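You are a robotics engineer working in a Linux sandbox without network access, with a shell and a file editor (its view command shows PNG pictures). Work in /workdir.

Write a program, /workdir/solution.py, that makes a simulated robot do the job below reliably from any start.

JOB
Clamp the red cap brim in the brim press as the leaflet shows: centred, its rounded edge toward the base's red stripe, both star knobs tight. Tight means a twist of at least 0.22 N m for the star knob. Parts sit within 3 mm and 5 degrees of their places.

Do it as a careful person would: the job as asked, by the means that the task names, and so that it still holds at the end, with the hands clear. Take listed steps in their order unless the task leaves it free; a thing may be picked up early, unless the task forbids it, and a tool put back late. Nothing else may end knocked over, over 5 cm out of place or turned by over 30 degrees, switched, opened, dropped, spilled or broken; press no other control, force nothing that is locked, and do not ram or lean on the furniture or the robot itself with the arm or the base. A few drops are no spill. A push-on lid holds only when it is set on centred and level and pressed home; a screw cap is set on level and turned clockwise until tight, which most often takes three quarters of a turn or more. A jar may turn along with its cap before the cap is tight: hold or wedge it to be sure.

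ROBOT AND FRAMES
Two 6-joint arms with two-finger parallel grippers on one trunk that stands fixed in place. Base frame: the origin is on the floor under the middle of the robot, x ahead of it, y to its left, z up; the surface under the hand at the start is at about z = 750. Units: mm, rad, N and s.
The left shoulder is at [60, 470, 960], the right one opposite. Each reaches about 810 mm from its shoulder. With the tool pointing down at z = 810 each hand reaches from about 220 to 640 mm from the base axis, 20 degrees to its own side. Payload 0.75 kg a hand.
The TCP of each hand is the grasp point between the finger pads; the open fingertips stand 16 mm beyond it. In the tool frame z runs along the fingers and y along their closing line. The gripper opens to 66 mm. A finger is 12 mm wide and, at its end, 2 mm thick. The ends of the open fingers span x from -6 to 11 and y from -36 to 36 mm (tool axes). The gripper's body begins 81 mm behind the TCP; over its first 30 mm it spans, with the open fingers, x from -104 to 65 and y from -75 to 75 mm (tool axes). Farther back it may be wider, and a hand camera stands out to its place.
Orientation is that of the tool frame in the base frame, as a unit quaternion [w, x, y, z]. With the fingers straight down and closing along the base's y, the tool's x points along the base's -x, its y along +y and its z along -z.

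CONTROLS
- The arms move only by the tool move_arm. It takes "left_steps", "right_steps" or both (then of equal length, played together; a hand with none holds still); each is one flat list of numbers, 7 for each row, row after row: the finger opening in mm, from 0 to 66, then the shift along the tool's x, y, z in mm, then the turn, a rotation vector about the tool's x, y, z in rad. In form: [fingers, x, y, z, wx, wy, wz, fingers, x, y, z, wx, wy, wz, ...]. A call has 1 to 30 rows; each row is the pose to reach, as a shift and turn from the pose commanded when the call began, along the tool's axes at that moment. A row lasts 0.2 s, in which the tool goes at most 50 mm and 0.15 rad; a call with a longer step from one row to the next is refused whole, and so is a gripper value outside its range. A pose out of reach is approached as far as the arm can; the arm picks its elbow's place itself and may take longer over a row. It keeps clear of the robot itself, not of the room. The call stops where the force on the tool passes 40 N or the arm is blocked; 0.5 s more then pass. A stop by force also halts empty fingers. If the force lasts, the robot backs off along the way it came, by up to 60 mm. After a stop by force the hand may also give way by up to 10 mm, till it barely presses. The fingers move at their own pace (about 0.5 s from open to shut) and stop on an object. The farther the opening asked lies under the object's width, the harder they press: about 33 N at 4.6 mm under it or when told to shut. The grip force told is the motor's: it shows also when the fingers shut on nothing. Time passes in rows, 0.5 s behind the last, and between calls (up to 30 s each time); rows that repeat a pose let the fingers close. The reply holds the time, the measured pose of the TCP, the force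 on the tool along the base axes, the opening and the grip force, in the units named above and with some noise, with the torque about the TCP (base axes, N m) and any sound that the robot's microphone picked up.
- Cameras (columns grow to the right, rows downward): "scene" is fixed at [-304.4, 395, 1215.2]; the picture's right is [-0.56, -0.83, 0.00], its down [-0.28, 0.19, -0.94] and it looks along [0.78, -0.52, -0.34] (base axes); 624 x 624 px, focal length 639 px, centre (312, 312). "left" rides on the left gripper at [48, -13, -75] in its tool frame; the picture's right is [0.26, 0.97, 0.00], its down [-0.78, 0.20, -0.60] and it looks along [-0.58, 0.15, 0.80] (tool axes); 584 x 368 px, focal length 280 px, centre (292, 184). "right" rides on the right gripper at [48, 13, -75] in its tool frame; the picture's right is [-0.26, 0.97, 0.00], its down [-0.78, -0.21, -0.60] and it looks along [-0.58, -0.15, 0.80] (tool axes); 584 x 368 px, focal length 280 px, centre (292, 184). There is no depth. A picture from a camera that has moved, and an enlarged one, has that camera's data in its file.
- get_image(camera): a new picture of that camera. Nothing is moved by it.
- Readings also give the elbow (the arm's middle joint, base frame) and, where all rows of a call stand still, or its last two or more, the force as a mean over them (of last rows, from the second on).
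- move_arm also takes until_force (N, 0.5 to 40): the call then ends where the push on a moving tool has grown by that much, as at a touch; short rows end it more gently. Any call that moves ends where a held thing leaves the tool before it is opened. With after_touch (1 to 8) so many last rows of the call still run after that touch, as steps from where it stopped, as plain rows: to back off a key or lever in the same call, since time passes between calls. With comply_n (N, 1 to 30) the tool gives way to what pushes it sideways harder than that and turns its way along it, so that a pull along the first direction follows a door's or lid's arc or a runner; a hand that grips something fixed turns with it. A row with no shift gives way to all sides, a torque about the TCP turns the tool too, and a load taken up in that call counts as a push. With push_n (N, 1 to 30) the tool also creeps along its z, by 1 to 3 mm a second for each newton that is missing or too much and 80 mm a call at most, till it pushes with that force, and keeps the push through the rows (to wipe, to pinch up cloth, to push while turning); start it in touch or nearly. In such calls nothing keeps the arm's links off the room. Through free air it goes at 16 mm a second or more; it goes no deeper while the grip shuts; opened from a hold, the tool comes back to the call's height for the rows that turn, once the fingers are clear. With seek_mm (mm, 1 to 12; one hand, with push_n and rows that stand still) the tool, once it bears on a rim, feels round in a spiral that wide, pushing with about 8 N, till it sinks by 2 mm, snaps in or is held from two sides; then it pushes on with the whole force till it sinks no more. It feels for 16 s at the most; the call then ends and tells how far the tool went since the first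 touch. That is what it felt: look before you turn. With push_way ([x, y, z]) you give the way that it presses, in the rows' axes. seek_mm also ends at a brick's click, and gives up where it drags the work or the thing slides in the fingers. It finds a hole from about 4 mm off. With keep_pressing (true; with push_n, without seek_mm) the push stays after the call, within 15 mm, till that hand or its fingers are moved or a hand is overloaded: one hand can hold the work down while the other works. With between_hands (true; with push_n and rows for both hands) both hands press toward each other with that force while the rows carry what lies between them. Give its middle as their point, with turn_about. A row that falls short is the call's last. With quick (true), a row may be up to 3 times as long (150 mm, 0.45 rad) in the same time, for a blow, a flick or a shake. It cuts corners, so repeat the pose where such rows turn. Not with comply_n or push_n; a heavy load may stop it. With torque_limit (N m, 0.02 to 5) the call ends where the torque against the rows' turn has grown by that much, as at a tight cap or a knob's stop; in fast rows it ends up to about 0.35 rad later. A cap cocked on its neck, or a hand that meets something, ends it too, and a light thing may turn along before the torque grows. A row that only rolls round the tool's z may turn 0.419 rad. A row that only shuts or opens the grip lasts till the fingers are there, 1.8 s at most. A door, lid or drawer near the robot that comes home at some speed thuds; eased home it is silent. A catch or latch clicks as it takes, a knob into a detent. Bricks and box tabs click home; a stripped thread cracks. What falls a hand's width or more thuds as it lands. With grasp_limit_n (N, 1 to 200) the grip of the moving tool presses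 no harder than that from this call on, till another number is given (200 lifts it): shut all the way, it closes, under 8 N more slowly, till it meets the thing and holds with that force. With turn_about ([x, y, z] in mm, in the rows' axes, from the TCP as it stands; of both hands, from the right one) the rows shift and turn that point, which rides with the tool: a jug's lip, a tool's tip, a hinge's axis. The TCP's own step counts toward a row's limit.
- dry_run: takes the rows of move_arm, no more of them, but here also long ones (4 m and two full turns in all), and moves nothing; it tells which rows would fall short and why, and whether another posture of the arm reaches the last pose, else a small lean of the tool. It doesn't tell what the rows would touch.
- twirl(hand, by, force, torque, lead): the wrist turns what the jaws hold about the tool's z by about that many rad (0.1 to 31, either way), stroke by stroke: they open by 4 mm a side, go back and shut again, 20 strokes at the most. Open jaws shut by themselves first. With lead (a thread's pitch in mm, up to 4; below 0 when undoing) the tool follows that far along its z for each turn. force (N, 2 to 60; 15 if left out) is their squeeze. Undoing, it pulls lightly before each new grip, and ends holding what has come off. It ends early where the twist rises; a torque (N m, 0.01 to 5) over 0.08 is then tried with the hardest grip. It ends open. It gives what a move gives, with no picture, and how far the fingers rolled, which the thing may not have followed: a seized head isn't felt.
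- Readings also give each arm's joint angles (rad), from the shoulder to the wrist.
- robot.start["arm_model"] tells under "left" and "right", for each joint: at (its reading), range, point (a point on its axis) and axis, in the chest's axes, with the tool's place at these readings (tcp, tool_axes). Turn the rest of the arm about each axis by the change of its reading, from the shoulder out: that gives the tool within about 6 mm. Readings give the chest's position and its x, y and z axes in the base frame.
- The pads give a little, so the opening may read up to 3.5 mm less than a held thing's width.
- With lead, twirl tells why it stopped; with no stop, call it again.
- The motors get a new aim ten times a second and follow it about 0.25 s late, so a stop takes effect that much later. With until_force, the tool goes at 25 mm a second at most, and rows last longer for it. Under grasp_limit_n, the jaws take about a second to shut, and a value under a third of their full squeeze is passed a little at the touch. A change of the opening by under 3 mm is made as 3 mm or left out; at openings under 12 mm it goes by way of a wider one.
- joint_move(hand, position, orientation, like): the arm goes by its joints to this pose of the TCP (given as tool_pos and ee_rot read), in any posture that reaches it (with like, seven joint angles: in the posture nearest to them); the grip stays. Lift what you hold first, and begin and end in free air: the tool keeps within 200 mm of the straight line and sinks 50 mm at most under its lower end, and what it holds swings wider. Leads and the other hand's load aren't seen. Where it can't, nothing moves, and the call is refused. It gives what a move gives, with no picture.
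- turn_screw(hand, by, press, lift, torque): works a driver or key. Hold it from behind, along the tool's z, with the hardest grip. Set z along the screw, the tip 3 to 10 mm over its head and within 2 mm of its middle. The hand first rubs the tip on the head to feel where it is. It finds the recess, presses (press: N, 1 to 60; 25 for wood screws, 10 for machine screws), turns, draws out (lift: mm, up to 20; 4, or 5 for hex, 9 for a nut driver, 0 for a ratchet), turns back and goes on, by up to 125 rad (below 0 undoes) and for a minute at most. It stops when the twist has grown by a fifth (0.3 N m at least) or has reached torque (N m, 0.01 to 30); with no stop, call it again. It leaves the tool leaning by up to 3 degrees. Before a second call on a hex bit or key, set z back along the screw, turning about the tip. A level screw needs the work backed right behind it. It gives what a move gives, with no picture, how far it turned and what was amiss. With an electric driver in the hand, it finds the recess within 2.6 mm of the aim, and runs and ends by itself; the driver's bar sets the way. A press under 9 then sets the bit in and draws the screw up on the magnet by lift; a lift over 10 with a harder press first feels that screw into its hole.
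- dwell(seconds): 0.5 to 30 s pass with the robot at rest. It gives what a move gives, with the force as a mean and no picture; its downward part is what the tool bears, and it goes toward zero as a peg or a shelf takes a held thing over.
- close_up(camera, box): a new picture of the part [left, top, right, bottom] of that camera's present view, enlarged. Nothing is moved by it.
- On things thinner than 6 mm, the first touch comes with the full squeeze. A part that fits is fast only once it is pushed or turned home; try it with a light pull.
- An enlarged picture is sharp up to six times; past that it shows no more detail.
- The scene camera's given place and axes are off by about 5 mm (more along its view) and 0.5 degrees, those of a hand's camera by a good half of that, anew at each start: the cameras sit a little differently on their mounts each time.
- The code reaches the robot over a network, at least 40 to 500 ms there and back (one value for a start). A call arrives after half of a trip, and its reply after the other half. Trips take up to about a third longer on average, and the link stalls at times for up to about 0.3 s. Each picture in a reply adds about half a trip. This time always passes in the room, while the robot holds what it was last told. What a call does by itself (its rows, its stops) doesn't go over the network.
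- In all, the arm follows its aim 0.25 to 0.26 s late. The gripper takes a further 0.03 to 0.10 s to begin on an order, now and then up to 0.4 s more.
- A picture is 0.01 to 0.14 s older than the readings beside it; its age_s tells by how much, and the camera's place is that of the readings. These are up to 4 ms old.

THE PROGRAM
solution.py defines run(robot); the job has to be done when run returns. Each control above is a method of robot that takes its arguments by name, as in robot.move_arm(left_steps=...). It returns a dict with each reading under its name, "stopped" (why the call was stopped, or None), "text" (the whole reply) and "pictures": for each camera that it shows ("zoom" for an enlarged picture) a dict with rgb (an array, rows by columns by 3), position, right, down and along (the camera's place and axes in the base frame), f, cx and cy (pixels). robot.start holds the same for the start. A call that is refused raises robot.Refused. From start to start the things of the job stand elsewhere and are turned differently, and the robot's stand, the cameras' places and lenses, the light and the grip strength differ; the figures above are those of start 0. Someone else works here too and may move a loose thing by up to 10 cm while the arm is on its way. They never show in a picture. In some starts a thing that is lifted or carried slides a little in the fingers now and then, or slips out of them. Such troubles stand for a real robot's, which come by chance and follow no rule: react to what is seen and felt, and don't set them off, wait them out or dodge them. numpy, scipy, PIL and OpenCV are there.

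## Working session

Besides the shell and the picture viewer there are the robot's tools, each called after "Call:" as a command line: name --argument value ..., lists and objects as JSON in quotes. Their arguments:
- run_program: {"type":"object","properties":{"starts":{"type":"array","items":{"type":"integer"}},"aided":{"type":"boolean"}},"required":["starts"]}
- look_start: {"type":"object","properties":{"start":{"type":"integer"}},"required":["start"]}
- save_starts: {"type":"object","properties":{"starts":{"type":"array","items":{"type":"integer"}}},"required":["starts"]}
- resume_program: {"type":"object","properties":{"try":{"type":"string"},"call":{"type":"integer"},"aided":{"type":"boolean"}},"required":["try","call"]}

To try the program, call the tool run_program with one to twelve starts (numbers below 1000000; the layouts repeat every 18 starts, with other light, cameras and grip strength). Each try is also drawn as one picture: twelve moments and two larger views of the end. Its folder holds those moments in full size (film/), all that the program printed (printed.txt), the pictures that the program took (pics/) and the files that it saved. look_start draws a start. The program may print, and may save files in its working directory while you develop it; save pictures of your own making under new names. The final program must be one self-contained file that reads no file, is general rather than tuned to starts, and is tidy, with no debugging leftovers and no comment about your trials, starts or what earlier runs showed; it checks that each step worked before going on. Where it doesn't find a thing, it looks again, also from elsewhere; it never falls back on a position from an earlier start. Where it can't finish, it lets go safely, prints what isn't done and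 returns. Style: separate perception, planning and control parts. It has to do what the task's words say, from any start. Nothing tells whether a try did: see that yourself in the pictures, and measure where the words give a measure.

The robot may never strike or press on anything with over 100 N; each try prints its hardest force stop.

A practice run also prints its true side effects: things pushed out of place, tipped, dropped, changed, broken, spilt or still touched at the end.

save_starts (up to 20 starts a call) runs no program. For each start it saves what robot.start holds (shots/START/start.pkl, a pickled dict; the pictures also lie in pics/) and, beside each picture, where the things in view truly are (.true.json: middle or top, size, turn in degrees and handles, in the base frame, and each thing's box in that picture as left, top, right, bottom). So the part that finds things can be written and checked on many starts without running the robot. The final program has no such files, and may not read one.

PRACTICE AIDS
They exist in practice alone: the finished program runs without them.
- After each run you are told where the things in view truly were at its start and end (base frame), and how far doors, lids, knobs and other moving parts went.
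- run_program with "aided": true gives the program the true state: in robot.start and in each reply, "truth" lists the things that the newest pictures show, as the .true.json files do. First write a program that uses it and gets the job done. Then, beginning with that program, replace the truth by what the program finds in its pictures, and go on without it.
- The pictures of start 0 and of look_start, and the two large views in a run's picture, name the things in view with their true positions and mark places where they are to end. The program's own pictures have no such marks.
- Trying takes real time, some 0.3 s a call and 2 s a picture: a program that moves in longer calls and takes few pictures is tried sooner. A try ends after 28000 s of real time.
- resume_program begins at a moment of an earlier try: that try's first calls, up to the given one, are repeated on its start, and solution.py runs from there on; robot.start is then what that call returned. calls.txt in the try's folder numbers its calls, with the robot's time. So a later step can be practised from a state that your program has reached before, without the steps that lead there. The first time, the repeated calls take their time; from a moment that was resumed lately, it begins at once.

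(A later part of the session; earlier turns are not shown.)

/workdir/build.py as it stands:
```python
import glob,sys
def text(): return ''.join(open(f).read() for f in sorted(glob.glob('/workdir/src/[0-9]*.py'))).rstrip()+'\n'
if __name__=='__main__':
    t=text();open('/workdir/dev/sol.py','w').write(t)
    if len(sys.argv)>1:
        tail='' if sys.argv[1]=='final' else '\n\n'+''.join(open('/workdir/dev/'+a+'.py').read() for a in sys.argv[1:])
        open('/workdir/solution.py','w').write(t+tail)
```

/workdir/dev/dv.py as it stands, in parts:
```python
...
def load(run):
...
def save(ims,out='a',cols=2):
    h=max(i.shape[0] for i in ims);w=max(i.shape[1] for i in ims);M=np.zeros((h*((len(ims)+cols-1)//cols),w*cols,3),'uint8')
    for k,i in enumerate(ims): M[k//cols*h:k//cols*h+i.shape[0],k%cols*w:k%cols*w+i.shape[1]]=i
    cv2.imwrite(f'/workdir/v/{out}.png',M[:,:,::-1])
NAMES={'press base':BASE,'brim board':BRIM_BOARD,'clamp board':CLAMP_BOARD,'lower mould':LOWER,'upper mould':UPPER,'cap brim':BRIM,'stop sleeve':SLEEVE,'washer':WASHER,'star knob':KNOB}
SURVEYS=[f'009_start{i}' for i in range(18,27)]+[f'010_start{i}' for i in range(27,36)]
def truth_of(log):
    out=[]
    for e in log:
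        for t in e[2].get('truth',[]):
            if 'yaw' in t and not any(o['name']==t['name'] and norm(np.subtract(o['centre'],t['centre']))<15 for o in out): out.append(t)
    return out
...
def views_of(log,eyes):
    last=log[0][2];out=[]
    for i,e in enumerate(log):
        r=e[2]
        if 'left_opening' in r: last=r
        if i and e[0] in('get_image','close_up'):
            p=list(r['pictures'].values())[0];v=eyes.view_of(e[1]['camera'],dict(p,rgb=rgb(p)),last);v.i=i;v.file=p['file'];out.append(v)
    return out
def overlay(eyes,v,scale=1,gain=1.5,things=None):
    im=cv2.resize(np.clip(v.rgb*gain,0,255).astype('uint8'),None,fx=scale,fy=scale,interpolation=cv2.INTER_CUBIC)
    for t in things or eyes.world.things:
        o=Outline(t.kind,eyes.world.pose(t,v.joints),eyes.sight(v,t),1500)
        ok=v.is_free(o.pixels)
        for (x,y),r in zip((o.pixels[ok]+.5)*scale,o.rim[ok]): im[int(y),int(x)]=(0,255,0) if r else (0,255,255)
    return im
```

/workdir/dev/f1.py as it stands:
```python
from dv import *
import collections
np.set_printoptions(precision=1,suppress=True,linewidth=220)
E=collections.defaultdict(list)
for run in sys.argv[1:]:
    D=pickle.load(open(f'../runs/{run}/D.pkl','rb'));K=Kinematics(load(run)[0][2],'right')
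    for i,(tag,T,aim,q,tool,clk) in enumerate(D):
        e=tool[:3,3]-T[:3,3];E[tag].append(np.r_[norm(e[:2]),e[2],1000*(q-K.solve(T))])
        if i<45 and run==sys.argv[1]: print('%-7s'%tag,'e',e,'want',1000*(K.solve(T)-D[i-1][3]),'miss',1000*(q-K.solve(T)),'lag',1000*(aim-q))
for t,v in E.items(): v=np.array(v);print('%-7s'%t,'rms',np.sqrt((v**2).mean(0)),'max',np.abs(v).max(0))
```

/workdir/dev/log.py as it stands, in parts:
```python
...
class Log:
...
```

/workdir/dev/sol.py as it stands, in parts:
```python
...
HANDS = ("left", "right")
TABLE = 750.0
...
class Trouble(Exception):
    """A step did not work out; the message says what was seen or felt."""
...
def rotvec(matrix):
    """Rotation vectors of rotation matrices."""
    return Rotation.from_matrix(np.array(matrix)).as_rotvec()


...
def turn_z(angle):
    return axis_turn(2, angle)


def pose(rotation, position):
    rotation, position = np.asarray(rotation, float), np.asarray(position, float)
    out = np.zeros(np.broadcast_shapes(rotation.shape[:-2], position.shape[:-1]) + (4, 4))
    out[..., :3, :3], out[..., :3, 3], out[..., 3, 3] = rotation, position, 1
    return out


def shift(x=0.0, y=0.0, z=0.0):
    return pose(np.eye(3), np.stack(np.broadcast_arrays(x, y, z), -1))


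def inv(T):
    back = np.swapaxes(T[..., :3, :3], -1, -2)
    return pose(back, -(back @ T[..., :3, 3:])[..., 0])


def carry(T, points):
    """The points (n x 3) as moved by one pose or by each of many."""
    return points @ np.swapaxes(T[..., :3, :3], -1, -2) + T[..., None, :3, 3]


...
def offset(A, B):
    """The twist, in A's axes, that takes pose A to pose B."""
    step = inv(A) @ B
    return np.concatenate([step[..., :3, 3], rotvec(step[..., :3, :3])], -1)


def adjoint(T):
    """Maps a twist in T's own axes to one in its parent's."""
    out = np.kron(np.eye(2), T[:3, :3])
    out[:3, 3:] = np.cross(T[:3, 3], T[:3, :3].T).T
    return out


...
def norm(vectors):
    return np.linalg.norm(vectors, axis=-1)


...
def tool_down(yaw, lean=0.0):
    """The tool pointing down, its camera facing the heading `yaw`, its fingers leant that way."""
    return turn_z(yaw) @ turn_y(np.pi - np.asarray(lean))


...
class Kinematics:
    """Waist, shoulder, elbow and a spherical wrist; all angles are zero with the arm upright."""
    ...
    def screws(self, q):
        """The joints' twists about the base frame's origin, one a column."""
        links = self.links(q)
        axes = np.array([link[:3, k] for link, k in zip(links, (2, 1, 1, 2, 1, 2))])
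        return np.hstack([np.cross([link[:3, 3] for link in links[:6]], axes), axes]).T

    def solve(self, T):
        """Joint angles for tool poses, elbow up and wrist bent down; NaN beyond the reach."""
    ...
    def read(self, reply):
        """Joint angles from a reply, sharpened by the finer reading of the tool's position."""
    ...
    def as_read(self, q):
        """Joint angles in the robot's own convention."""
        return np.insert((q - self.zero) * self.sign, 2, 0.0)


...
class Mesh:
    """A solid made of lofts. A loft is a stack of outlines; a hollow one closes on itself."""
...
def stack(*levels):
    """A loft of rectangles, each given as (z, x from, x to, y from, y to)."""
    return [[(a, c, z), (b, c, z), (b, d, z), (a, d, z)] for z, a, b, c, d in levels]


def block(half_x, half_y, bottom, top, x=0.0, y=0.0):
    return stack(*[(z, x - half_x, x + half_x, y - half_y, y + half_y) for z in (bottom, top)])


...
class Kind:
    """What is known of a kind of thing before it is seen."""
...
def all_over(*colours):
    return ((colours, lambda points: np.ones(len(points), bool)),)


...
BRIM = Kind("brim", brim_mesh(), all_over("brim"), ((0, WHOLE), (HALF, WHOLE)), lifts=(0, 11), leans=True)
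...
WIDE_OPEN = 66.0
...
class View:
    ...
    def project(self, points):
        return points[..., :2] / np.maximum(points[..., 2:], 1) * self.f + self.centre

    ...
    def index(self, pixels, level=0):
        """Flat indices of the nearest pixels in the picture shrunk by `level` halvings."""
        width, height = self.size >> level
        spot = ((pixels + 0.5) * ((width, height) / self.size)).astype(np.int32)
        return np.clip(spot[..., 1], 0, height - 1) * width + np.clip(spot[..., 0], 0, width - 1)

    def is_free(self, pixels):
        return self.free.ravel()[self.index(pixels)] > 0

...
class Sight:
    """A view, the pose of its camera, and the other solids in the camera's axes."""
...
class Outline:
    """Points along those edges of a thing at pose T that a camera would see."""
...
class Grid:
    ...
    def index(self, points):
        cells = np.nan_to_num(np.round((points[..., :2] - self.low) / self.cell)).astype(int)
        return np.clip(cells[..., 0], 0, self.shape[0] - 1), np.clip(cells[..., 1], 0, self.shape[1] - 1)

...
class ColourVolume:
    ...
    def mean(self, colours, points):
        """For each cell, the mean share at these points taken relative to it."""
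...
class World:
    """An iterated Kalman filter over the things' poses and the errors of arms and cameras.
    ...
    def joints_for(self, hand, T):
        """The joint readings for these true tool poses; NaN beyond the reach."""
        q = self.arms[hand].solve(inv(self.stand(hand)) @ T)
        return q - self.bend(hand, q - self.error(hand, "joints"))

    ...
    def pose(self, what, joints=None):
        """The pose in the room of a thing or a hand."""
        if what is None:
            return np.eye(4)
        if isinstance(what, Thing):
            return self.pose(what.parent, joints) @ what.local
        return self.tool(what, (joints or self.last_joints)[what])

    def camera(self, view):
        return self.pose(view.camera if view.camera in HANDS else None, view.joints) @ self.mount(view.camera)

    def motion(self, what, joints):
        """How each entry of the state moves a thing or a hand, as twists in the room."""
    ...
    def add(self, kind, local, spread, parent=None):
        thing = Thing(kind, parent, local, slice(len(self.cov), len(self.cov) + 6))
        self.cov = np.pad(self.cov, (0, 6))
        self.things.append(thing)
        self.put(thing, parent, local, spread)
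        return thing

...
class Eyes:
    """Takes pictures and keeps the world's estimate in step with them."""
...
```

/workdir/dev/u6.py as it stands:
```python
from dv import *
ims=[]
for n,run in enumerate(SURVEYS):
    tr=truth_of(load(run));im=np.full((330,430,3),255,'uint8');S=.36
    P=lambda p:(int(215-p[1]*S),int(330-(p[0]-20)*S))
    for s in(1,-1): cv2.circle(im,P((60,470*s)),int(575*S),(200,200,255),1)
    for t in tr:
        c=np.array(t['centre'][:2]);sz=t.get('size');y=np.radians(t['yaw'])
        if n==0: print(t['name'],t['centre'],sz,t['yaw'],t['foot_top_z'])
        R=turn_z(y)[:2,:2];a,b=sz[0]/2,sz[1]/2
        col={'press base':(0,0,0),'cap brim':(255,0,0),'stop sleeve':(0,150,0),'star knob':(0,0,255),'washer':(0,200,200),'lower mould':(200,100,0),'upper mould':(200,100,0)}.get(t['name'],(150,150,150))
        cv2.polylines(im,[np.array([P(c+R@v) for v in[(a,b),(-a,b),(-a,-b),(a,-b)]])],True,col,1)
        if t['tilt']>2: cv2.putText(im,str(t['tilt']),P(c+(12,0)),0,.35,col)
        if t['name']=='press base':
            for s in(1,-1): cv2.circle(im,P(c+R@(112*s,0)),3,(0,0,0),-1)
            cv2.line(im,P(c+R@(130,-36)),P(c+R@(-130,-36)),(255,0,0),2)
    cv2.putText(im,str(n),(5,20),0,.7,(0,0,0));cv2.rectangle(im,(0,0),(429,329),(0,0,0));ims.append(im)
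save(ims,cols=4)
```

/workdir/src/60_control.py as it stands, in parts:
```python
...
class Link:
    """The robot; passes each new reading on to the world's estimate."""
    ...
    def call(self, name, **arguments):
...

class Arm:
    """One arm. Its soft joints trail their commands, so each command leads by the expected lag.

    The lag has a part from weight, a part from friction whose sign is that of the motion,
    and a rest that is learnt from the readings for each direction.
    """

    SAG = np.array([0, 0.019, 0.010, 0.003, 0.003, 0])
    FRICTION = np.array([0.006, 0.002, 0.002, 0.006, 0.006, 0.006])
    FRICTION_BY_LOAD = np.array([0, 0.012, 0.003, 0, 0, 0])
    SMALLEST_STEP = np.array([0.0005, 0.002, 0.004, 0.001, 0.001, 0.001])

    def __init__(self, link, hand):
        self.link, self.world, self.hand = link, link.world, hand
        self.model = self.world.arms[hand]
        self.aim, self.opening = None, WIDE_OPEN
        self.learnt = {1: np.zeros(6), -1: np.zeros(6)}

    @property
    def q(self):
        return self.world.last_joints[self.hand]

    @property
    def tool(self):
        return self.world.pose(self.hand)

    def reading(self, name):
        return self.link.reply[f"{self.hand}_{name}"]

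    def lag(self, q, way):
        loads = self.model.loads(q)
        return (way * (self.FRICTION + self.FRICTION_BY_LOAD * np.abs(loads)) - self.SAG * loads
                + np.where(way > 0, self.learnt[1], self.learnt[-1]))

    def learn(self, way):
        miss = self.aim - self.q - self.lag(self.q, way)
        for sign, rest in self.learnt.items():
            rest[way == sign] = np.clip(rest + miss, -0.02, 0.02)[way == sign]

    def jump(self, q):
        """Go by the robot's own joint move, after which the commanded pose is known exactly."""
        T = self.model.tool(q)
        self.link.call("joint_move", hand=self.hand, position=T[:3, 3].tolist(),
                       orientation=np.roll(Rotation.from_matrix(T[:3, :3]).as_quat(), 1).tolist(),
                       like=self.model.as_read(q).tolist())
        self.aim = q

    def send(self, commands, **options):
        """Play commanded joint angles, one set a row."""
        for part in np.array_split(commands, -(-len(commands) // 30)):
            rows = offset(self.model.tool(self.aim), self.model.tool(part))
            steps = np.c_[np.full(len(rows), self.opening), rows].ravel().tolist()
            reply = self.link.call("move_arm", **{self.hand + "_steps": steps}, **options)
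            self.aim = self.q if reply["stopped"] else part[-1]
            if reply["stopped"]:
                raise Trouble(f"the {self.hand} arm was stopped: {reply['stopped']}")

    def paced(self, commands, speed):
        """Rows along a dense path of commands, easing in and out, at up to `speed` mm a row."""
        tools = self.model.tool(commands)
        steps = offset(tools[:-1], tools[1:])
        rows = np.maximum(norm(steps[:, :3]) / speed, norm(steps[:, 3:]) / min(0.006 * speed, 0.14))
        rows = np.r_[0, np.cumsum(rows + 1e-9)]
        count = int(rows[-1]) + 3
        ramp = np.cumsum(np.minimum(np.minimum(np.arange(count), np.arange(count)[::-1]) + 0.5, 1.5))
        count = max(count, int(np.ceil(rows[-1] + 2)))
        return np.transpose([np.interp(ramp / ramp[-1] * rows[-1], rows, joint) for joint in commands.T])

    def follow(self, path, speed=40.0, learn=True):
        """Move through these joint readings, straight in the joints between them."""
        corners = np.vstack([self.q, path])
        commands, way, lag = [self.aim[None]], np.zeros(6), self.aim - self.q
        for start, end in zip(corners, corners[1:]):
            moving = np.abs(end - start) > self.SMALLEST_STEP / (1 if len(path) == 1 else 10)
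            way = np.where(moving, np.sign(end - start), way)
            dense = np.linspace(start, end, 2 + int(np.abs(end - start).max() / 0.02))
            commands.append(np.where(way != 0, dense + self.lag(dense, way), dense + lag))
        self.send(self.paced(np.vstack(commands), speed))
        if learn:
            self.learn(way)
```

```bash
cd /workdir && python - <<'EOF'
s=open('src/60_control.py').read()
a=s.index('class Arm:')
s=s[:a]+'''class Arm:
    """One arm. Its soft joints trail their commands, so each command leads by the expected lag.

    The lag has a part from the arm's weight and a part from friction, which opposes the motion.
    """

    SAG = np.array([0, 0.021, 0.010, 0, 0, 0])
    FRICTION = np.array([0.0045, 0.002, 0.002, 0.002, 0.002, 0.003])
    FRICTION_BY_LOAD = np.array([0, 0.011, 0.004, 0, 0, 0])
    WILLING = np.array([0.02, 0.006, 0.003, 0.015, 0.015, 0.02])   # how readily each joint makes small steps
    SMALLEST_STEP = np.array([0.0003, 0.001, 0.002, 0.001, 0.0005, 0.001])

    def __init__(self, link, hand):
        self.link, self.world, self.hand = link, link.world, hand
        self.model = self.world.arms[hand]
        self.aim, self.opening = None, WIDE_OPEN

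    @property
    def q(self):
        return self.world.last_joints[self.hand]

    @property
    def tool(self):
        return self.world.pose(self.hand)

    def reading(self, name):
        return self.link.reply[f"{self.hand}_{name}"]

    def lag(self, q, way):
        loads = self.model.loads(q)
        return way * (self.FRICTION + self.FRICTION_BY_LOAD * np.abs(loads)) - self.SAG * loads

    def jump(self, q):
        """Go by the robot's own joint move, after which the commanded pose is known exactly."""
        T = self.model.tool(q)
        self.link.call("joint_move", hand=self.hand, position=T[:3, 3].tolist(),
                       orientation=np.roll(Rotation.from_matrix(T[:3, :3]).as_quat(), 1).tolist(),
                       like=self.model.as_read(q).tolist())
        self.aim = q

    def send(self, commands, **options):
        """Play commanded joint angles, one set a row."""
        for part in np.array_split(commands, -(-len(commands) // 30)):
            rows = offset(self.model.tool(self.aim), self.model.tool(part))
            steps = np.c_[np.full(len(rows), self.opening), rows].ravel().tolist()
            reply = self.link.call("move_arm", **{self.hand + "_steps": steps}, **options)
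            self.aim = self.q if reply["stopped"] else part[-1]
            if reply["stopped"]:
                raise Trouble(f"the {self.hand} arm was stopped: {reply['stopped']}")

    def paced(self, commands, speed):
        """Rows along a dense path of commands, easing in and out, at up to `speed` mm a row."""
        tools = self.model.tool(commands)
        steps = offset(tools[:-1], tools[1:])
        rows = np.maximum(norm(steps[:, :3]) / speed, norm(steps[:, 3:]) / min(0.006 * speed, 0.14))
        rows = np.r_[0, np.cumsum(rows + 1e-9)]
        count = np.arange(int(rows[-1]) + 3)
        ramp = np.cumsum(np.minimum(np.minimum(count, count[::-1]) + 0.5, 1.5))
        return np.transpose([np.interp(ramp / ramp[-1] * rows[-1], rows, joint) for joint in commands.T])

    def follow(self, path, speed=40.0):
        """Move through these joint readings, straight in the joints between them."""
        corners = np.vstack([self.q, path])
        commands, way, lag = [self.aim[None]], np.zeros(6), self.aim - self.q
        for start, end in zip(corners, corners[1:]):
            way = np.where(np.abs(end - start) > self.SMALLEST_STEP, np.sign(end - start), way)
            dense = np.linspace(start, end, 2 + int(np.abs(end - start).max() / 0.02))
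            commands.append(dense + np.where(way != 0, self.lag(dense, way), lag))
        self.send(self.paced(np.vstack(commands), speed))

    def trim(self, goal, focus, tolerance):
        """One small step toward a tool pose, left to the smoothest joints as far as the tolerance allows.

        The tolerance is a twist in the room's axes about `focus`, a point in the tool's axes.
        """
        slope = adjoint(shift(*-carry(self.tool, focus[None])[0])) @ self.model.screws(self.q) / tolerance[:, None]
        miss = self.miss(goal, focus) / tolerance
        free = np.ones(6, bool)
        for _ in range(3):
            step = np.linalg.solve((slope * free).T @ (slope * free) + np.diag(self.WILLING ** -2),
                                   (slope * free).T @ miss)
            free &= np.abs(step) > self.SMALLEST_STEP
        way, lag = np.sign(step) * free, self.aim - self.q
        lag = np.where(way * lag < way * self.lag(self.q, 0.8 * way), self.lag(self.q, 0.8 * way), lag)
        self.send(np.linspace(self.aim, self.q + step * free + lag, 3)[1:])

    def miss(self, goal, focus):
        """How far a goal lies from the tool, as a twist in the room's axes about `focus`."""
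        here = self.tool
        return np.r_[(carry(goal, focus[None]) - carry(here, focus[None]))[0], rotvec(goal[:3, :3] @ here[:3, :3].T)]
'''
open('src/60_control.py','w').write(s)
EOF
cat > dev/x_fine.py <<'EOF'
def run(robot):
    robot=Log(robot);D=[]
    try:
        W=World(robot.start);L=Link(robot,W);A={h:Arm(L,h) for h in HANDS}
        for h,s in zip(HANDS,(1,-1)): A[h].jump(W.joints_for(h,shift(300,s*440,1110)@tool_down(0)))
        rng=np.random.default_rng(int(abs(robot.start['left_tool_pos'][0])*10))
        h='right';a=A[h];f=np.array([0,0,20.]);tol=np.array([.3,.3,1,.015,.015,.01])
        def rec(tag,T):
            D.append((tag,T@shift(*f),a.aim.copy(),a.q.copy(),a.tool@shift(*f),L.reply['clock']))
        for k in range(8):
            while True:
                T=shift(rng.uniform(250,520),rng.uniform(-250,150),900)@tool_down(rng.uniform(-3,3),rng.choice([0,0,.5,-.5]))
                q=W.joints_for(h,shift(z=np.array([0,90.]))@T)
                if ((q>a.model.low+.1)&(q<a.model.high-.1)).all() and q[:,2].min()>.35 and q[:,4].min()>.5 and norm(T[:2,3]-(60,-470))>470: break
            a.follow(q[1:]);rec('go',shift(z=90)@T)
            for z0,z1 in((90,50),(50,22)):
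                a.follow(W.joints_for(h,shift(z=np.linspace(z0,z1,4)[1:])@T),10);rec('down%d'%z1,shift(z=z1)@T)
            G=shift(*rng.normal(0,1.5,2),22)@T
            for j in range(5): a.trim(G,f,tol);rec('side%d'%j,G)
            for j in range(7): G=shift(z=-2)@G;a.trim(G,f,tol);rec('in%d'%j,G)
            a.follow(q[1:],20);rec('up',shift(z=90)@T)
    finally:
        robot.save();_pickle.dump(D,open('D.pkl','wb'))
EOF
python build.py log x_fine
sed -i 's/np.r_\[norm(e\[:2\]),e\[2\],1000\*(q-K.solve(T))\]/np.r_[norm(e[:2]),e[2],1000*offset(T,tool)[3:]]/; s/i<45/i<33/; s/.want.,1000\*(K.solve(T)-D\[i-1\]\[3\]),.miss.,1000\*(q-K.solve(T))/"dcmd",1000*(aim-D[i-1][2]),"dq",1000*(q-D[i-1][3])/' dev/f1.py
```

```text
(no output)
```

Call:
run_program --starts '[1,4]'

```text
start 1: the program ran to its end; ended at 174 s after 131 calls; force stops 0; side effects: none; picture: runs/013_start1/film.png
truly, at the start (base frame, mm): press base middle [411.0, -74.0, 796.0], turned -178.0 degrees; lower mould middle [391.0, 305.0, 780.0], turned 178.0 degrees; cap brim middle [505.0, 201.0, 788.0], turned -92.0 degrees; upper mould middle [465.0, -345.0, 780.0], turned 0.0 degrees; stop sleeve middle [621.0, -250.0, 777.0], turned 126.0 degrees; washer middle [445.0, -225.0, 769.0], turned -90.0 degrees; stop sleeve middle [640.0, -197.0, 760.0], turned 79.0 degrees; washer middle [445.0, -280.0, 769.0], turned -90.0 degrees; star knob middle [561.0, -186.0, 763.0], turned -73.0 degrees; star knob middle [365.0, -280.0, 771.0], turned -90.0 degrees; brim board middle [445.0, 204.0, 777.0], turned -92.0 degrees; clamp board middle [465.0, -285.0, 761.0], turned -90.0 degrees
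truly, at the end (base frame, mm): press base middle [411.0, -74.0, 796.0], turned -178.0 degrees; lower mould middle [391.0, 305.0, 780.0], turned 178.0 degrees; cap brim middle [505.0, 201.0, 788.0], turned -92.0 degrees; upper mould middle [465.0, -345.0, 780.0], turned 0.0 degrees; stop sleeve middle [621.0, -250.0, 777.0], turned 126.0 degrees; washer middle [445.0, -225.0, 769.0], turned -90.0 degrees; stop sleeve middle [640.0, -197.0, 760.0], turned 79.0 degrees; washer middle [445.0, -280.0, 769.0], turned -90.0 degrees; star knob middle [561.0, -186.0, 763.0], turned -73.0 degrees; star knob middle [365.0, -280.0, 771.0], turned -90.0 degrees; clamp board middle [465.0, -285.0, 761.0], turned -90.0 degrees; box lid middle [613.0, 458.0, 850.0], turned -88.0 degrees; brim board middle [445.0, 204.0, 777.0], turned -92.0 degrees; baseball cap middle [644.0, 454.0, 824.0], its own corners [[515.0, 534.0, 788.0], [515.0, 391.0, 777.0], [723.0, 380.0, 810.0], [720.0, 516.0, 832.0]], 71% lying open; baseball cap middle [622.0, 464.0, 799.0], its own corners [[473.0, 530.0, 765.0], [483.0, 380.0, 763.0], [693.0, 388.0, 765.0], [750.0, 557.0, 812.0]], 68% lying open; baseball cap middle [619.0, 464.0, 796.0], its own corners [[483.0, 536.0, 756.0], [489.0, 382.0, 756.0], [697.0, 403.0, 764.0], [698.0, 538.0, 766.0]], 70% lying open

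start 4: the program ran to its end; ended at 230 s after 132 calls; force stops 0; side effects: none; picture: runs/013_start4/film.png
truly, at the start (base frame, mm): press base middle [349.0, 113.0, 796.0], turned -112.0 degrees; lower mould middle [259.0, 390.0, 783.0], turned -145.0 degrees; cap brim middle [430.0, 365.0, 788.0], turned -90.0 degrees; upper mould middle [365.0, -195.0, 780.0], turned 0.0 degrees; stop sleeve middle [295.0, -132.0, 785.0], turned 46.0 degrees; washer middle [345.0, -75.0, 769.0], turned -90.0 degrees; stop sleeve middle [521.0, -36.0, 777.0], turned -56.0 degrees; washer middle [345.0, -130.0, 769.0], turned -90.0 degrees; star knob middle [430.0, -95.0, 771.0], turned -176.0 degrees; star knob middle [209.0, -117.0, 763.0], turned 72.0 degrees; clamp board middle [365.0, -135.0, 761.0], turned -90.0 degrees; cap brush middle [459.0, -328.0, 766.0], turned -62.0 degrees; brim board middle [370.0, 365.0, 777.0], turned -90.0 degrees
truly, at the end (base frame, mm): press base middle [349.0, 113.0, 796.0], turned -112.0 degrees; lower mould middle [259.0, 390.0, 783.0], turned -145.0 degrees; cap brim middle [430.0, 365.0, 788.0], turned -90.0 degrees; upper mould middle [365.0, -195.0, 780.0], turned 0.0 degrees; stop sleeve middle [295.0, -132.0, 785.0], turned 46.0 degrees; washer middle [345.0, -75.0, 769.0], turned -90.0 degrees; stop sleeve middle [521.0, -36.0, 777.0], turned -56.0 degrees; washer middle [345.0, -130.0, 769.0], turned -90.0 degrees; star knob middle [430.0, -95.0, 771.0], turned -176.0 degrees; star knob middle [209.0, -117.0, 763.0], turned 72.0 degrees; clamp board middle [365.0, -135.0, 761.0], turned -90.0 degrees; cap brush middle [459.0, -328.0, 766.0], turned -62.0 degrees; brim board middle [370.0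, 365.0, 777.0], turned -90.0 degrees; sponge middle [640.0, -385.0, 766.0]; box lid middle [513.0, 608.0, 850.0], turned -88.0 degrees; baseball cap middle [544.0, 605.0, 824.0], its own corners [[415.0, 684.0, 788.0], [415.0, 541.0, 777.0], [623.0, 530.0, 810.0], [620.0, 666.0, 832.0]], 71% lying open
truly, parts that move: lint roller roll turns from 0 (shut) to 360 (open) degrees: 0 at the start, 0 to 0 on the way, 0 at the end; spray bottle trigger turns from 0 (shut) to 20 (open) degrees: -0 at the start, -0 to -0 on the way, -0 at the end
```

```bash
cd /workdir/dev && python f1.py 013_start1 013_start4
```

```text
go      e [-0.8 -2.  -2.1] dcmd [-340.   141.3 -115.2  504.8  -34.1 1359.8] dq [-340.6  117.5 -117.8  493.9  -25.  1370. ] lag [  5.6  -8.5 -17.4   6.9  -6.4  -4.7]
down50  e [ 0.6 -0.9 -0.3] dcmd [   0.    19.9  111.4    8.3 -105.3  -58.8] dq [   2.5   21.    90.8    3.  -105.3  -55. ] lag [ 3.1 -9.5  3.3 12.2 -6.5 -8.5]
down22  e [-0.2 -0.3 -1.4] dcmd [ -9.   23.8  54.5   8.9 -68.1 -39.4] dq [ -0.   24.9  58.1  14.  -69.9 -44. ] lag [ -5.9 -10.7  -0.3   7.1  -4.7  -3.9]
side0   e [-0.7 -0.7 -1.9] dcmd [ -4.8 -20.8   0.    1.   15.5   0. ] dq [-5.2 -0.3  2.3  0.2 10.4 -2. ] lag [ -5.4 -31.2  -2.5   7.9   0.4  -1.9]
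side1   e [ 0.2  0.2 -2.7] dcmd [-0.4 -2.8  0.   3.4 -5.   0. ] dq [-0.2 -0.   4.1  4.1 -9.7  0. ] lag [ -5.7 -34.   -6.7   7.2   5.2  -1.9]
side2   e [-0.4 -0.1 -1.1] dcmd [-0.9 -4.5  0.   1.7  2.7 -2.8] dq [-0.1 -3.6  0.8 -0.2  2.5  0. ] lag [ -6.5 -34.8  -7.5   9.1   5.4  -4.7]
side3   e [-0.9 -0.2 -0.1] dcmd [ 0.  -2.   0.   0.  -8.2 -1.5] dq [-1.2 -1.1 -0.4  3.   4.2 -2. ] lag [ -5.3 -35.8  -7.1   6.1  -6.9  -4.3]
side4   e [ 0.8 -0.1  0.3] dcmd [ 0.   0.   0.   0.  -4.1  0. ] dq [-0.6 -0.9 -0.1 -0.1 -6.7 -1. ] lag [ -4.7 -34.9  -6.9   6.2  -4.3  -3.3]
in0     e [ 2.7 -0.9  1.1] dcmd [ 11.3  28.4   0.  -13.8   0.    0. ] dq [  1.7   0.1  -0.3 -11.7  -8.3   0. ] lag [ 4.8 -6.6 -6.6  4.1  4.  -3.3]
in1     e [-0.9 -0.3 -0.8] dcmd [3.3 5.5 0.  0.  6.5 9.4] dq [ 5.   6.7  0.5 -4.4  8.5  1. ] lag [ 3.2 -7.9 -7.1  8.5  2.   5.2]
in2     e [-1.3  0.6 -1.3] dcmd [-8.6  2.8  0.   5.  -7.1  1.6] dq [-0.1  5.8  0.2  5.9 -0.8  4. ] lag [ -5.3 -10.9  -7.3   7.6  -4.3   2.8]
in3     e [0.9 0.6 0.7] dcmd [-2.6  2.6  0.   1.8 -3.5 -9. ] dq [-1.8  0.6 -0.9  1.3 -7.6  2. ] lag [-6.  -9.  -6.4  8.2 -0.3 -8.2]
in4     e [ 0.8 -0.8  0.6] dcmd [  0.    4.4   0.  -11.3   5.3  -5. ] dq [ -1.5   3.1   0.6  -3.    1.9 -11. ] lag [-4.6 -7.7 -6.9 -0.1  3.1 -2.2]
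in5     e [ 0.4 -1.1 -0.1] dcmd [9.4 4.9 0.  4.2 0.  6.7] dq [-0.2  5.2  0.3 -0.2  0.2  0. ] lag [ 5.  -8.1 -7.3  4.2  2.9  4.5]
in6     e [-0.4 -0.5 -1. ] dcmd [ 1.4  3.6  0.   2.9 -6.4  0. ] dq [ 1.8  5.7 -0.3  0.  -0.1  0. ] lag [  4.6 -10.2  -7.    7.1  -3.4   4.5]
up      e [-0.1 -0.7 -4.1] dcmd [   0.9  -89.7 -165.9  -16.2  181.6  104.9] dq [   1.6  -61.5 -159.2  -12.1  178.1  107. ] lag [  3.9 -38.4 -13.8   3.    0.1   2.3]
go      e [-1.1  0.6 -3. ] dcmd [ 439.2  231.9 -369.5 -941.6  -56.3 2627.5] dq [ 438.1  205.1 -367.9 -929.   -53.  2616. ] lag [  4.9 -11.6 -15.3  -9.5  -3.2  13.8]
down50  e [-1.3  2.2 -0.6] dcmd [   0.    -6.5  156.6  -12.4 -125.3   61.3] dq [   2.6   -5.2  136.2  -13.5 -121.7   61. ] lag [  2.3 -12.9   5.1  -8.4  -6.8  14.1]
down22  e [-0.9  1.  -0. ] dcmd [ -9.   11.9  71.9 -11.6 -75.1  38.9] dq [ -1.9   5.6  82.  -12.2 -82.3  47. ] lag [-4.8 -6.6 -5.  -7.8  0.4  6. ]
side0   e [-0.1 -3.5 -4.7] dcmd [11.8  0.   0.   0.  -3.8  4.9] dq [ 1.2  4.8  6.2 -4.1  1.8  2. ] lag [  5.9 -11.4 -11.2  -3.7  -5.2   8.9]
side1   e [-0.1  0.4 -4.1] dcmd [  4.6 -27.    0.   -4.3  -8.3   8.5] dq [  3.6  -0.8   0.9   0.1 -12.7   9. ] lag [  6.9 -37.6 -12.1  -8.   -0.8   8.4]
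side2   e [-0.8  0.3 -1.9] dcmd [ 1.  -5.8  0.  -4.7  5.8  1.9] dq [ 3.5 -2.6 -0.4 -8.   5.8  3. ] lag [  4.4 -40.8 -11.7  -4.8  -0.9   7.3]
side3   e [-0.5  0.7  2.6] dcmd [-9.4 -2.7  0.   0.  -2.2  0. ] dq [ 0.  -6.7 -1.4  0.1  0.5  4. ] lag [ -5.1 -36.9 -10.3  -4.9  -3.5   3.3]
side4   e [-0.1  1.   1.6] dcmd [-2.1 29.8  0.   8.6 -0.8 -9.4] dq [-2.5  0.8  0.1  6.7 -4.2 -4. ] lag [ -4.7  -7.9 -10.5  -3.   -0.1  -2.1]
in0     e [-0.2  0.5  1.2] dcmd [-1.1  5.5  0.   0.   3.4 -2.2] dq [-2.   3.2  0.   5.   0.4 -3. ] lag [ -3.8  -5.6 -10.5  -7.9   2.9  -1.2]
in1     e [-0.6 -0.1 -2.1] dcmd [ 0.   5.3  0.  -2.5  0.   0. ] dq [-0.2  8.8 -0.3  0.5  1.2  0. ] lag [ -3.6  -9.2 -10.2 -11.    1.6  -1.2]
in2     e [-0.8 -0.8 -1.8] dcmd [ 0.   0.   0.  -2.5 -5.4  0. ] dq [-0.3  3.  -0.4 -0.2  2.1 -2. ] lag [ -3.3 -12.1  -9.8 -13.3  -5.9   0.8]
in3     e [ 0.8 -1.2 -1.1] dcmd [ 7.6  2.2  0.  -3.4 -4.8  4.9] dq [ 0.1  4.  -0.6 -8.7 -3.1  0. ] lag [  4.2 -13.9  -9.2  -8.   -7.6   5.7]
in4     e [ 0.9  1.5 -0. ] dcmd [ 1.8  4.2  0.  11.  -1.6  5.6] dq [ 2.3  2.8 -1.1 -0.1 -8.4  9. ] lag [  3.7 -12.4  -8.2   3.1  -0.8   2.3]
in5     e [-2.2 -0.8 -3.3] dcmd [-7.7  3.9  0.   1.   9.2  0. ] dq [ 0.   5.7  2.2  7.1 12.9  0. ] lag [ -4.  -14.2 -10.4  -3.   -4.5   2.3]
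in6     e [-1.1  0.5 -0.8] dcmd [ 0.   0.   0.  -7.8 -9.2  0. ] dq [-0.4  0.4 -1.7 -0.  -6.9  0. ] lag [ -3.6 -14.6  -8.7 -10.8  -6.9   2.3]
up      e [-2.5 -0.  -4.7] dcmd [  -6.6  -47.4 -228.5   32.8  222.3 -120.5] dq [  -5.8  -27.1 -211.6   29.6  213.  -117. ] lag [ -4.4 -34.9 -25.6  -7.6   2.4  -1.2]
go      e [-0.1  0.8 -1.1] dcmd [  -58.4   -40.2    -5.9   440.7   286.2 -1095.3] dq [  -58.3   -40.6   -15.6   433.9   282.7 -1091. ] lag [ -4.6 -34.6 -15.9  -0.8   5.8  -5.4]
go      rms [1.2 2.  3.2 5.1 5.4] max [ 2.1  3.   7.6  9.6 11.1]
down50  rms [1.1 0.8 1.9 4.7 4.3] max [2.5 1.7 3.4 9.6 9.7]
down22  rms [0.8 0.8 2.3 4.5 2.6] max [1.3 1.9 4.5 9.7 4.8]
side0   rms [ 1.8  2.6 10.2  6.6  3. ] max [ 3.5  4.7 23.  17.4  6.3]
side1   rms [1.1 2.5 8.4 7.6 2.9] max [ 2.3  4.1 17.7 26.5  5.4]
side2   rms [1.  1.5 5.4 5.9 2.8] max [ 1.9  2.6  9.1 15.5  5.6]
side3   rms [1.1 1.4 5.6 4.8 2.4] max [ 2.   3.3 11.5  8.4  5.4]
side4   rms [1.  1.2 5.8 4.2 2.4] max [ 2.1  2.8 12.9  9.   5.4]
in0     rms [1.5 1.2 7.3 6.4 2.8] max [ 2.8  2.  13.5 19.2  5.5]
in1     rms [0.9 1.1 6.6 7.6 2.1] max [ 1.5  2.8 12.7 15.4  4.1]
in2     rms [1.  1.  9.9 8.5 2. ] max [ 1.9  2.6 27.9 19.2  5. ]
in3     rms [1.3 0.8 8.1 9.7 3.6] max [ 2.8  1.6 21.1 27.   8.7]
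in4     rms [ 1.   1.1  9.3 10.2  3. ] max [ 1.7  2.4 23.8 25.7  6.5]
in5     rms [ 1.   1.2 11.2 13.6  2.4] max [ 2.4  3.3 27.1 31.8  4.7]
in6     rms [ 0.9  0.8 13.4 13.8  3.2] max [ 2.   2.1 27.6 31.9 10.4]
up      rms [1.4 3.5 6.5 8.  2.8] max [ 2.5  4.7 10.5 13.5  5.6]
```

```bash
cd /workdir/dev && cat > f5.py <<'EOF'
from dv import *
np.set_printoptions(precision=0,suppress=True,linewidth=250)
for run in('012_start2','012_start3'):
    log=load(run);K=Kinematics(log[0][2],'right')
    D=pickle.load(open(f'../runs/{run}/D.pkl','rb'));lag=np.array([a-q for a,q,c in D])*1000
    print(lag[:25,4][::-1]);print(lag[24:60,4]);print(lag[59:95,4][::-1]);print()
    x=lag[:95,4];x=x-np.convolve(x,np.ones(7)/7,'same');print([round(np.corrcoef(x[:-k],x[k:])[0,1],2) for k in range(1,8)])
print(log[0][2]['arm_model']['right'])
EOF
python f5.py
```

```text
[-3.  8.  3. -0.  1.  4.  1.  2. -1.  0. -4. 10.  7.  6.  0.  9.  8.  4.  5.  9.  6.  8.  3.  7. 11.]
[ -3.   1.  -3.  -5.   7.   2.  -1.  -2.  -4.  -5.   4.  -5.  -1.  -0.  -2.  -5. -14.  -6.  -4.  -7.  -6.  -1.   1.  -2.   4.  -5.  -6.  -4.  -4.  -5.   1.  -3.  -6.  -7.  -5.   4.]
[10.  3.  8. 12.  6.  4.  3.  2. -3.  0. -2.  4.  0.  2. 13. 10.  9.  4.  6.  4.  6.  8.  1.  5.  4.  4.  8.  2.  5. -5.  1. -0. -1.  5.  0.  4.]

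[np.float64(-0.09), np.float64(-0.19), np.float64(-0.26), np.float64(-0.03), np.float64(0.1), np.float64(0.0), np.float64(0.03)]
[ 7.  5.  9.  2.  9.  1.  6.  5.  9. 13.  6.  9.  4.  2.  0.  4.  5.  7. -2.  4.  7.  8.  7.  7.  4.]
[  7.  -6.  -3.  -3.  -8.  -5.   5.   1.   0.  -1.  -4.  -2.  -7.  -1.  -4.  -8.   4.  -1.   2.   5.  -3.  -8.  -2.  -4.  -8.   5.  -0.  -5.  -5. -13.   3.  -0.  -3.  -4. -11. -10.]
[  4.   1.  10.   3.  -1.   6.  -0.   3.   2.  16.   5.   4.   9.   2.   5.   3.   4.  -0.   7.  -3.  11.   1.   3.   9.   6.   5.  -1.   6.  -3.  -5.   4.   1.   5.  -0.  -3. -10.]

[np.float64(-0.16), np.float64(-0.05), np.float64(-0.23), np.float64(-0.22), np.float64(-0.08), np.float64(0.06), np.float64(0.31)]
{'at': [0.93445, 0.42272, 0.0, 1.21004, 0.00157, 1.5324, 0.92642], 'range': [[-3.05433, 3.05433], [-1.81514, 1.22173], [0.0, 0.0], [0.03491, 3.10669], [-3.05433, 3.05433], [-1.8326, 2.19911], [-3.05433, 3.05433]], 'point': [[60.0, -470.0, -48.1], [60.0, -470.0, 0.0], [60.0, -470.0, 0.0], [165.4, -327.3, 249.2], [284.0, -166.8, 236.8], [343.3, -86.5, 230.6], [341.7, -88.4, 125.9]], 'axis': [[0.0, 0.0, 1.0], [-0.8043, 0.5942, 0.0], [0.0, 0.0, 0.0], [-0.8043, 0.5942, 0.0], [0.5931, 0.8028, -0.0618], [-0.8043, 0.5943, 0.0015], [-0.0151, -0.0179, -0.9997]], 'slides': [False, False, False, False, False, False, False], 'tcp': [340.4, -90.1, 31.0], 'tool_axes': [[-0.9999, -0.0071, 0.0144], [-0.0073, 0.9998, -0.0178], [-0.0143, -0.0179, -0.9997]]}
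```

```bash
cd /workdir
python - <<'EOF'
s=open('src/60_control.py').read()
s=s[:s.index('\n    def trim(')]
s=s.replace('''    WILLING = np.array([0.02, 0.006, 0.003, 0.015, 0.015, 0.02])   # how readily each joint makes small steps
''','')
open('src/60_control.py','w').write(s)
EOF
python build.py; cd dev; cat > u7.py <<'EOF'
from dv import *
def state(i):
    log=load(SURVEYS[i]);W=World(log[0][2]);E=Eyes(None,W);err,things,E.tables=pickle.load(open(f'cal_{i}.pkl','rb'));W.errors=err
    K={k.name:k for k in NAMES.values()}
    for n,T in things: W.add(K[n],T,np.eye(6)*1e-4)
    return W,E,views_of(log,E),truth_of(log)
def ortho(E,v,T,hx,hy,z,s):
    x,y=np.meshgrid(np.arange(-hx*s,hx*s)/s,-np.arange(-hy*s,hy*s)/s);P=carry(inv(E.world.camera(v))@T,np.c_[x.ravel(),y.ravel(),np.full(x.size,z)])
    uv=v.project(P).reshape(*x.shape,2).astype('float32');im=cv2.remap(np.clip(v.rgb*1.5,0,255).astype('uint8'),uv,None,cv2.INTER_CUBIC)
    return im
def grid(im,hx,hy,s,step=20):
    for g in range(-200,201,step):
        for h in range(-200,201,step): cv2.circle(im,(int((g+hx)*s),int((hy-h)*s)),1 if g or h else 3,(0,255,255),-1)
    return im
if __name__=='__main__':
    ims=[]
    for i in(15,2):
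      if i==2:
        W,E,V,tr=state(i)
        for v in V[7:13]: ims.append(grid(ortho(E,v,W.pose(W.things[1]),150,90,23,1.7),150,90,1.7))
        for v in V[1:7]: ims.append(grid(ortho(E,v,W.pose(W.things[0]),150,90,8,1.7),150,90,1.7))
        for t in W.things: print(t.kind.name,(inv(W.pose(W.things[0 if t.kind is BRIM else 1]))@W.pose(t))[:3,3])
    save(ims,cols=3)
EOF
python u7.py
```

```text
brim board [ 18.01 474.48  -0.3 ]
clamp board [0. 0. 0.]
press base [-16.33 231.44   0.05]
brim [54.94  0.21 19.3 ]
lower mould [-119.22  514.26    8.12]
upper mould [ -0.   -60.11   8.72]
star knob [-100.58    5.43    8.29]
star knob [-75.66  67.44   8.21]
sleeve [77.45 30.25  8.42]
sleeve [125.06  -7.75   8.44]
washer [-20.23   5.16  18.53]
washer [-20.01  60.47  18.18]
```

View /workdir/v/a.png

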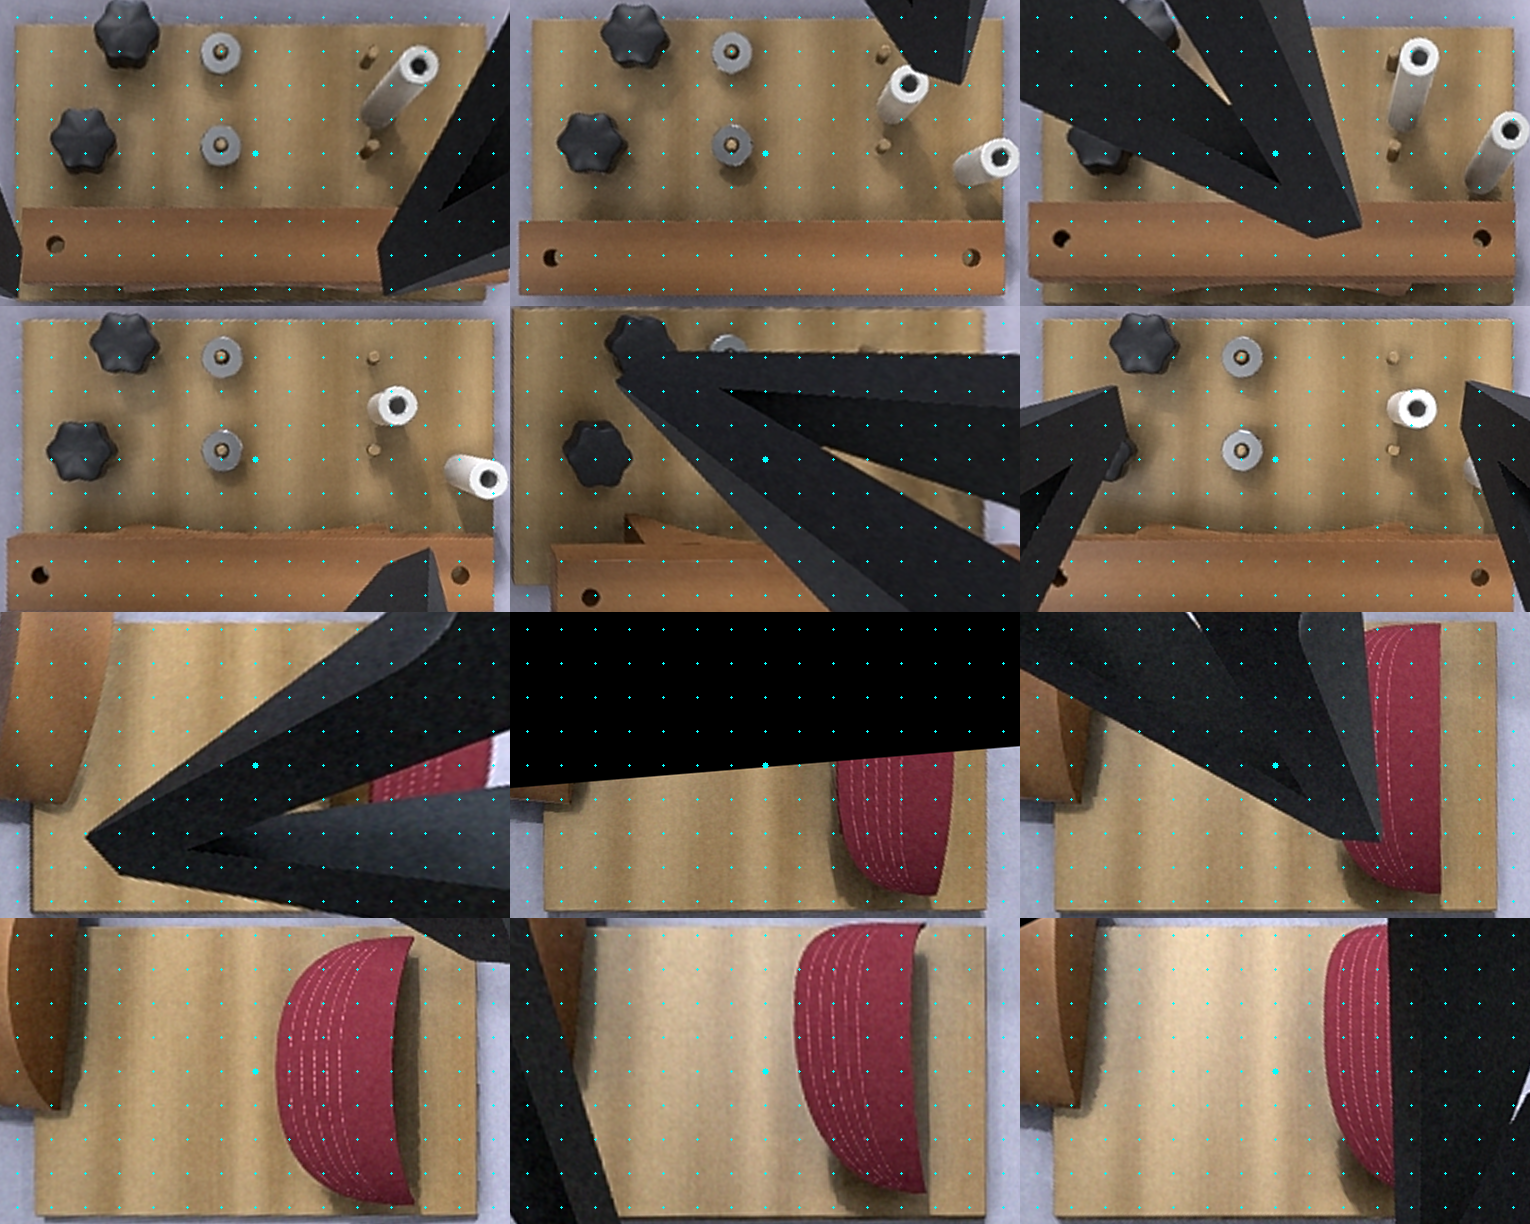

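```bash
cd /workdir/dev; cat > u8.py <<'EOF'
from u7 import *
LEAF=Kind('leaflet',Mesh(stack((0,-210,210,-96,-94),(265,-210,210,28,30)),block(210,96,0,2)),all_over('white'))
ims=[]
for i,vs in((2,(0,2,8)),(10,(0,3,9))):
    W,E,V,tr=state(i);t=[t for t in tr if 'leaflet' in t['name']][0];print(t)
    d=np.mean([W.pose(x)[:2,3]-[b for b in tr if NAMES.get(b['name']) is x.kind][0]['centre'][:2] for x in W.things[:3]],0)
    L=W.add(LEAF,shift(*(t['centre'][:2]+d),TABLE)@turn_z(np.radians(t['yaw'])),np.eye(6))
    vs=[0]+sorted(range(1,13),key=lambda k:-V[k].is_free(Outline(LEAF,L.local,Sight(V[k],W.camera(V[k]),[]),500).pixels).sum())[:2]
    for k in vs: ims.append(overlay(E,V[k],things=[L])[(120 if k==0 else 0):][:400])
save(ims,cols=3)
EOF
python u8.py
```

```text
{'name': 'brim press leaflet', 'centre': [719.0, 98.0, 883.0], 'size': [420.0, 193.0, 265.0], 'yaw': -87.0, 'tilt': 0, 'foot_top_z': [750.0, 1015.0]}
{'name': 'brim press leaflet', 'centre': [780.0, 121.0, 883.0], 'size': [420.0, 193.0, 265.0], 'yaw': -78.0, 'tilt': 0, 'foot_top_z': [750.0, 1015.0]}
```

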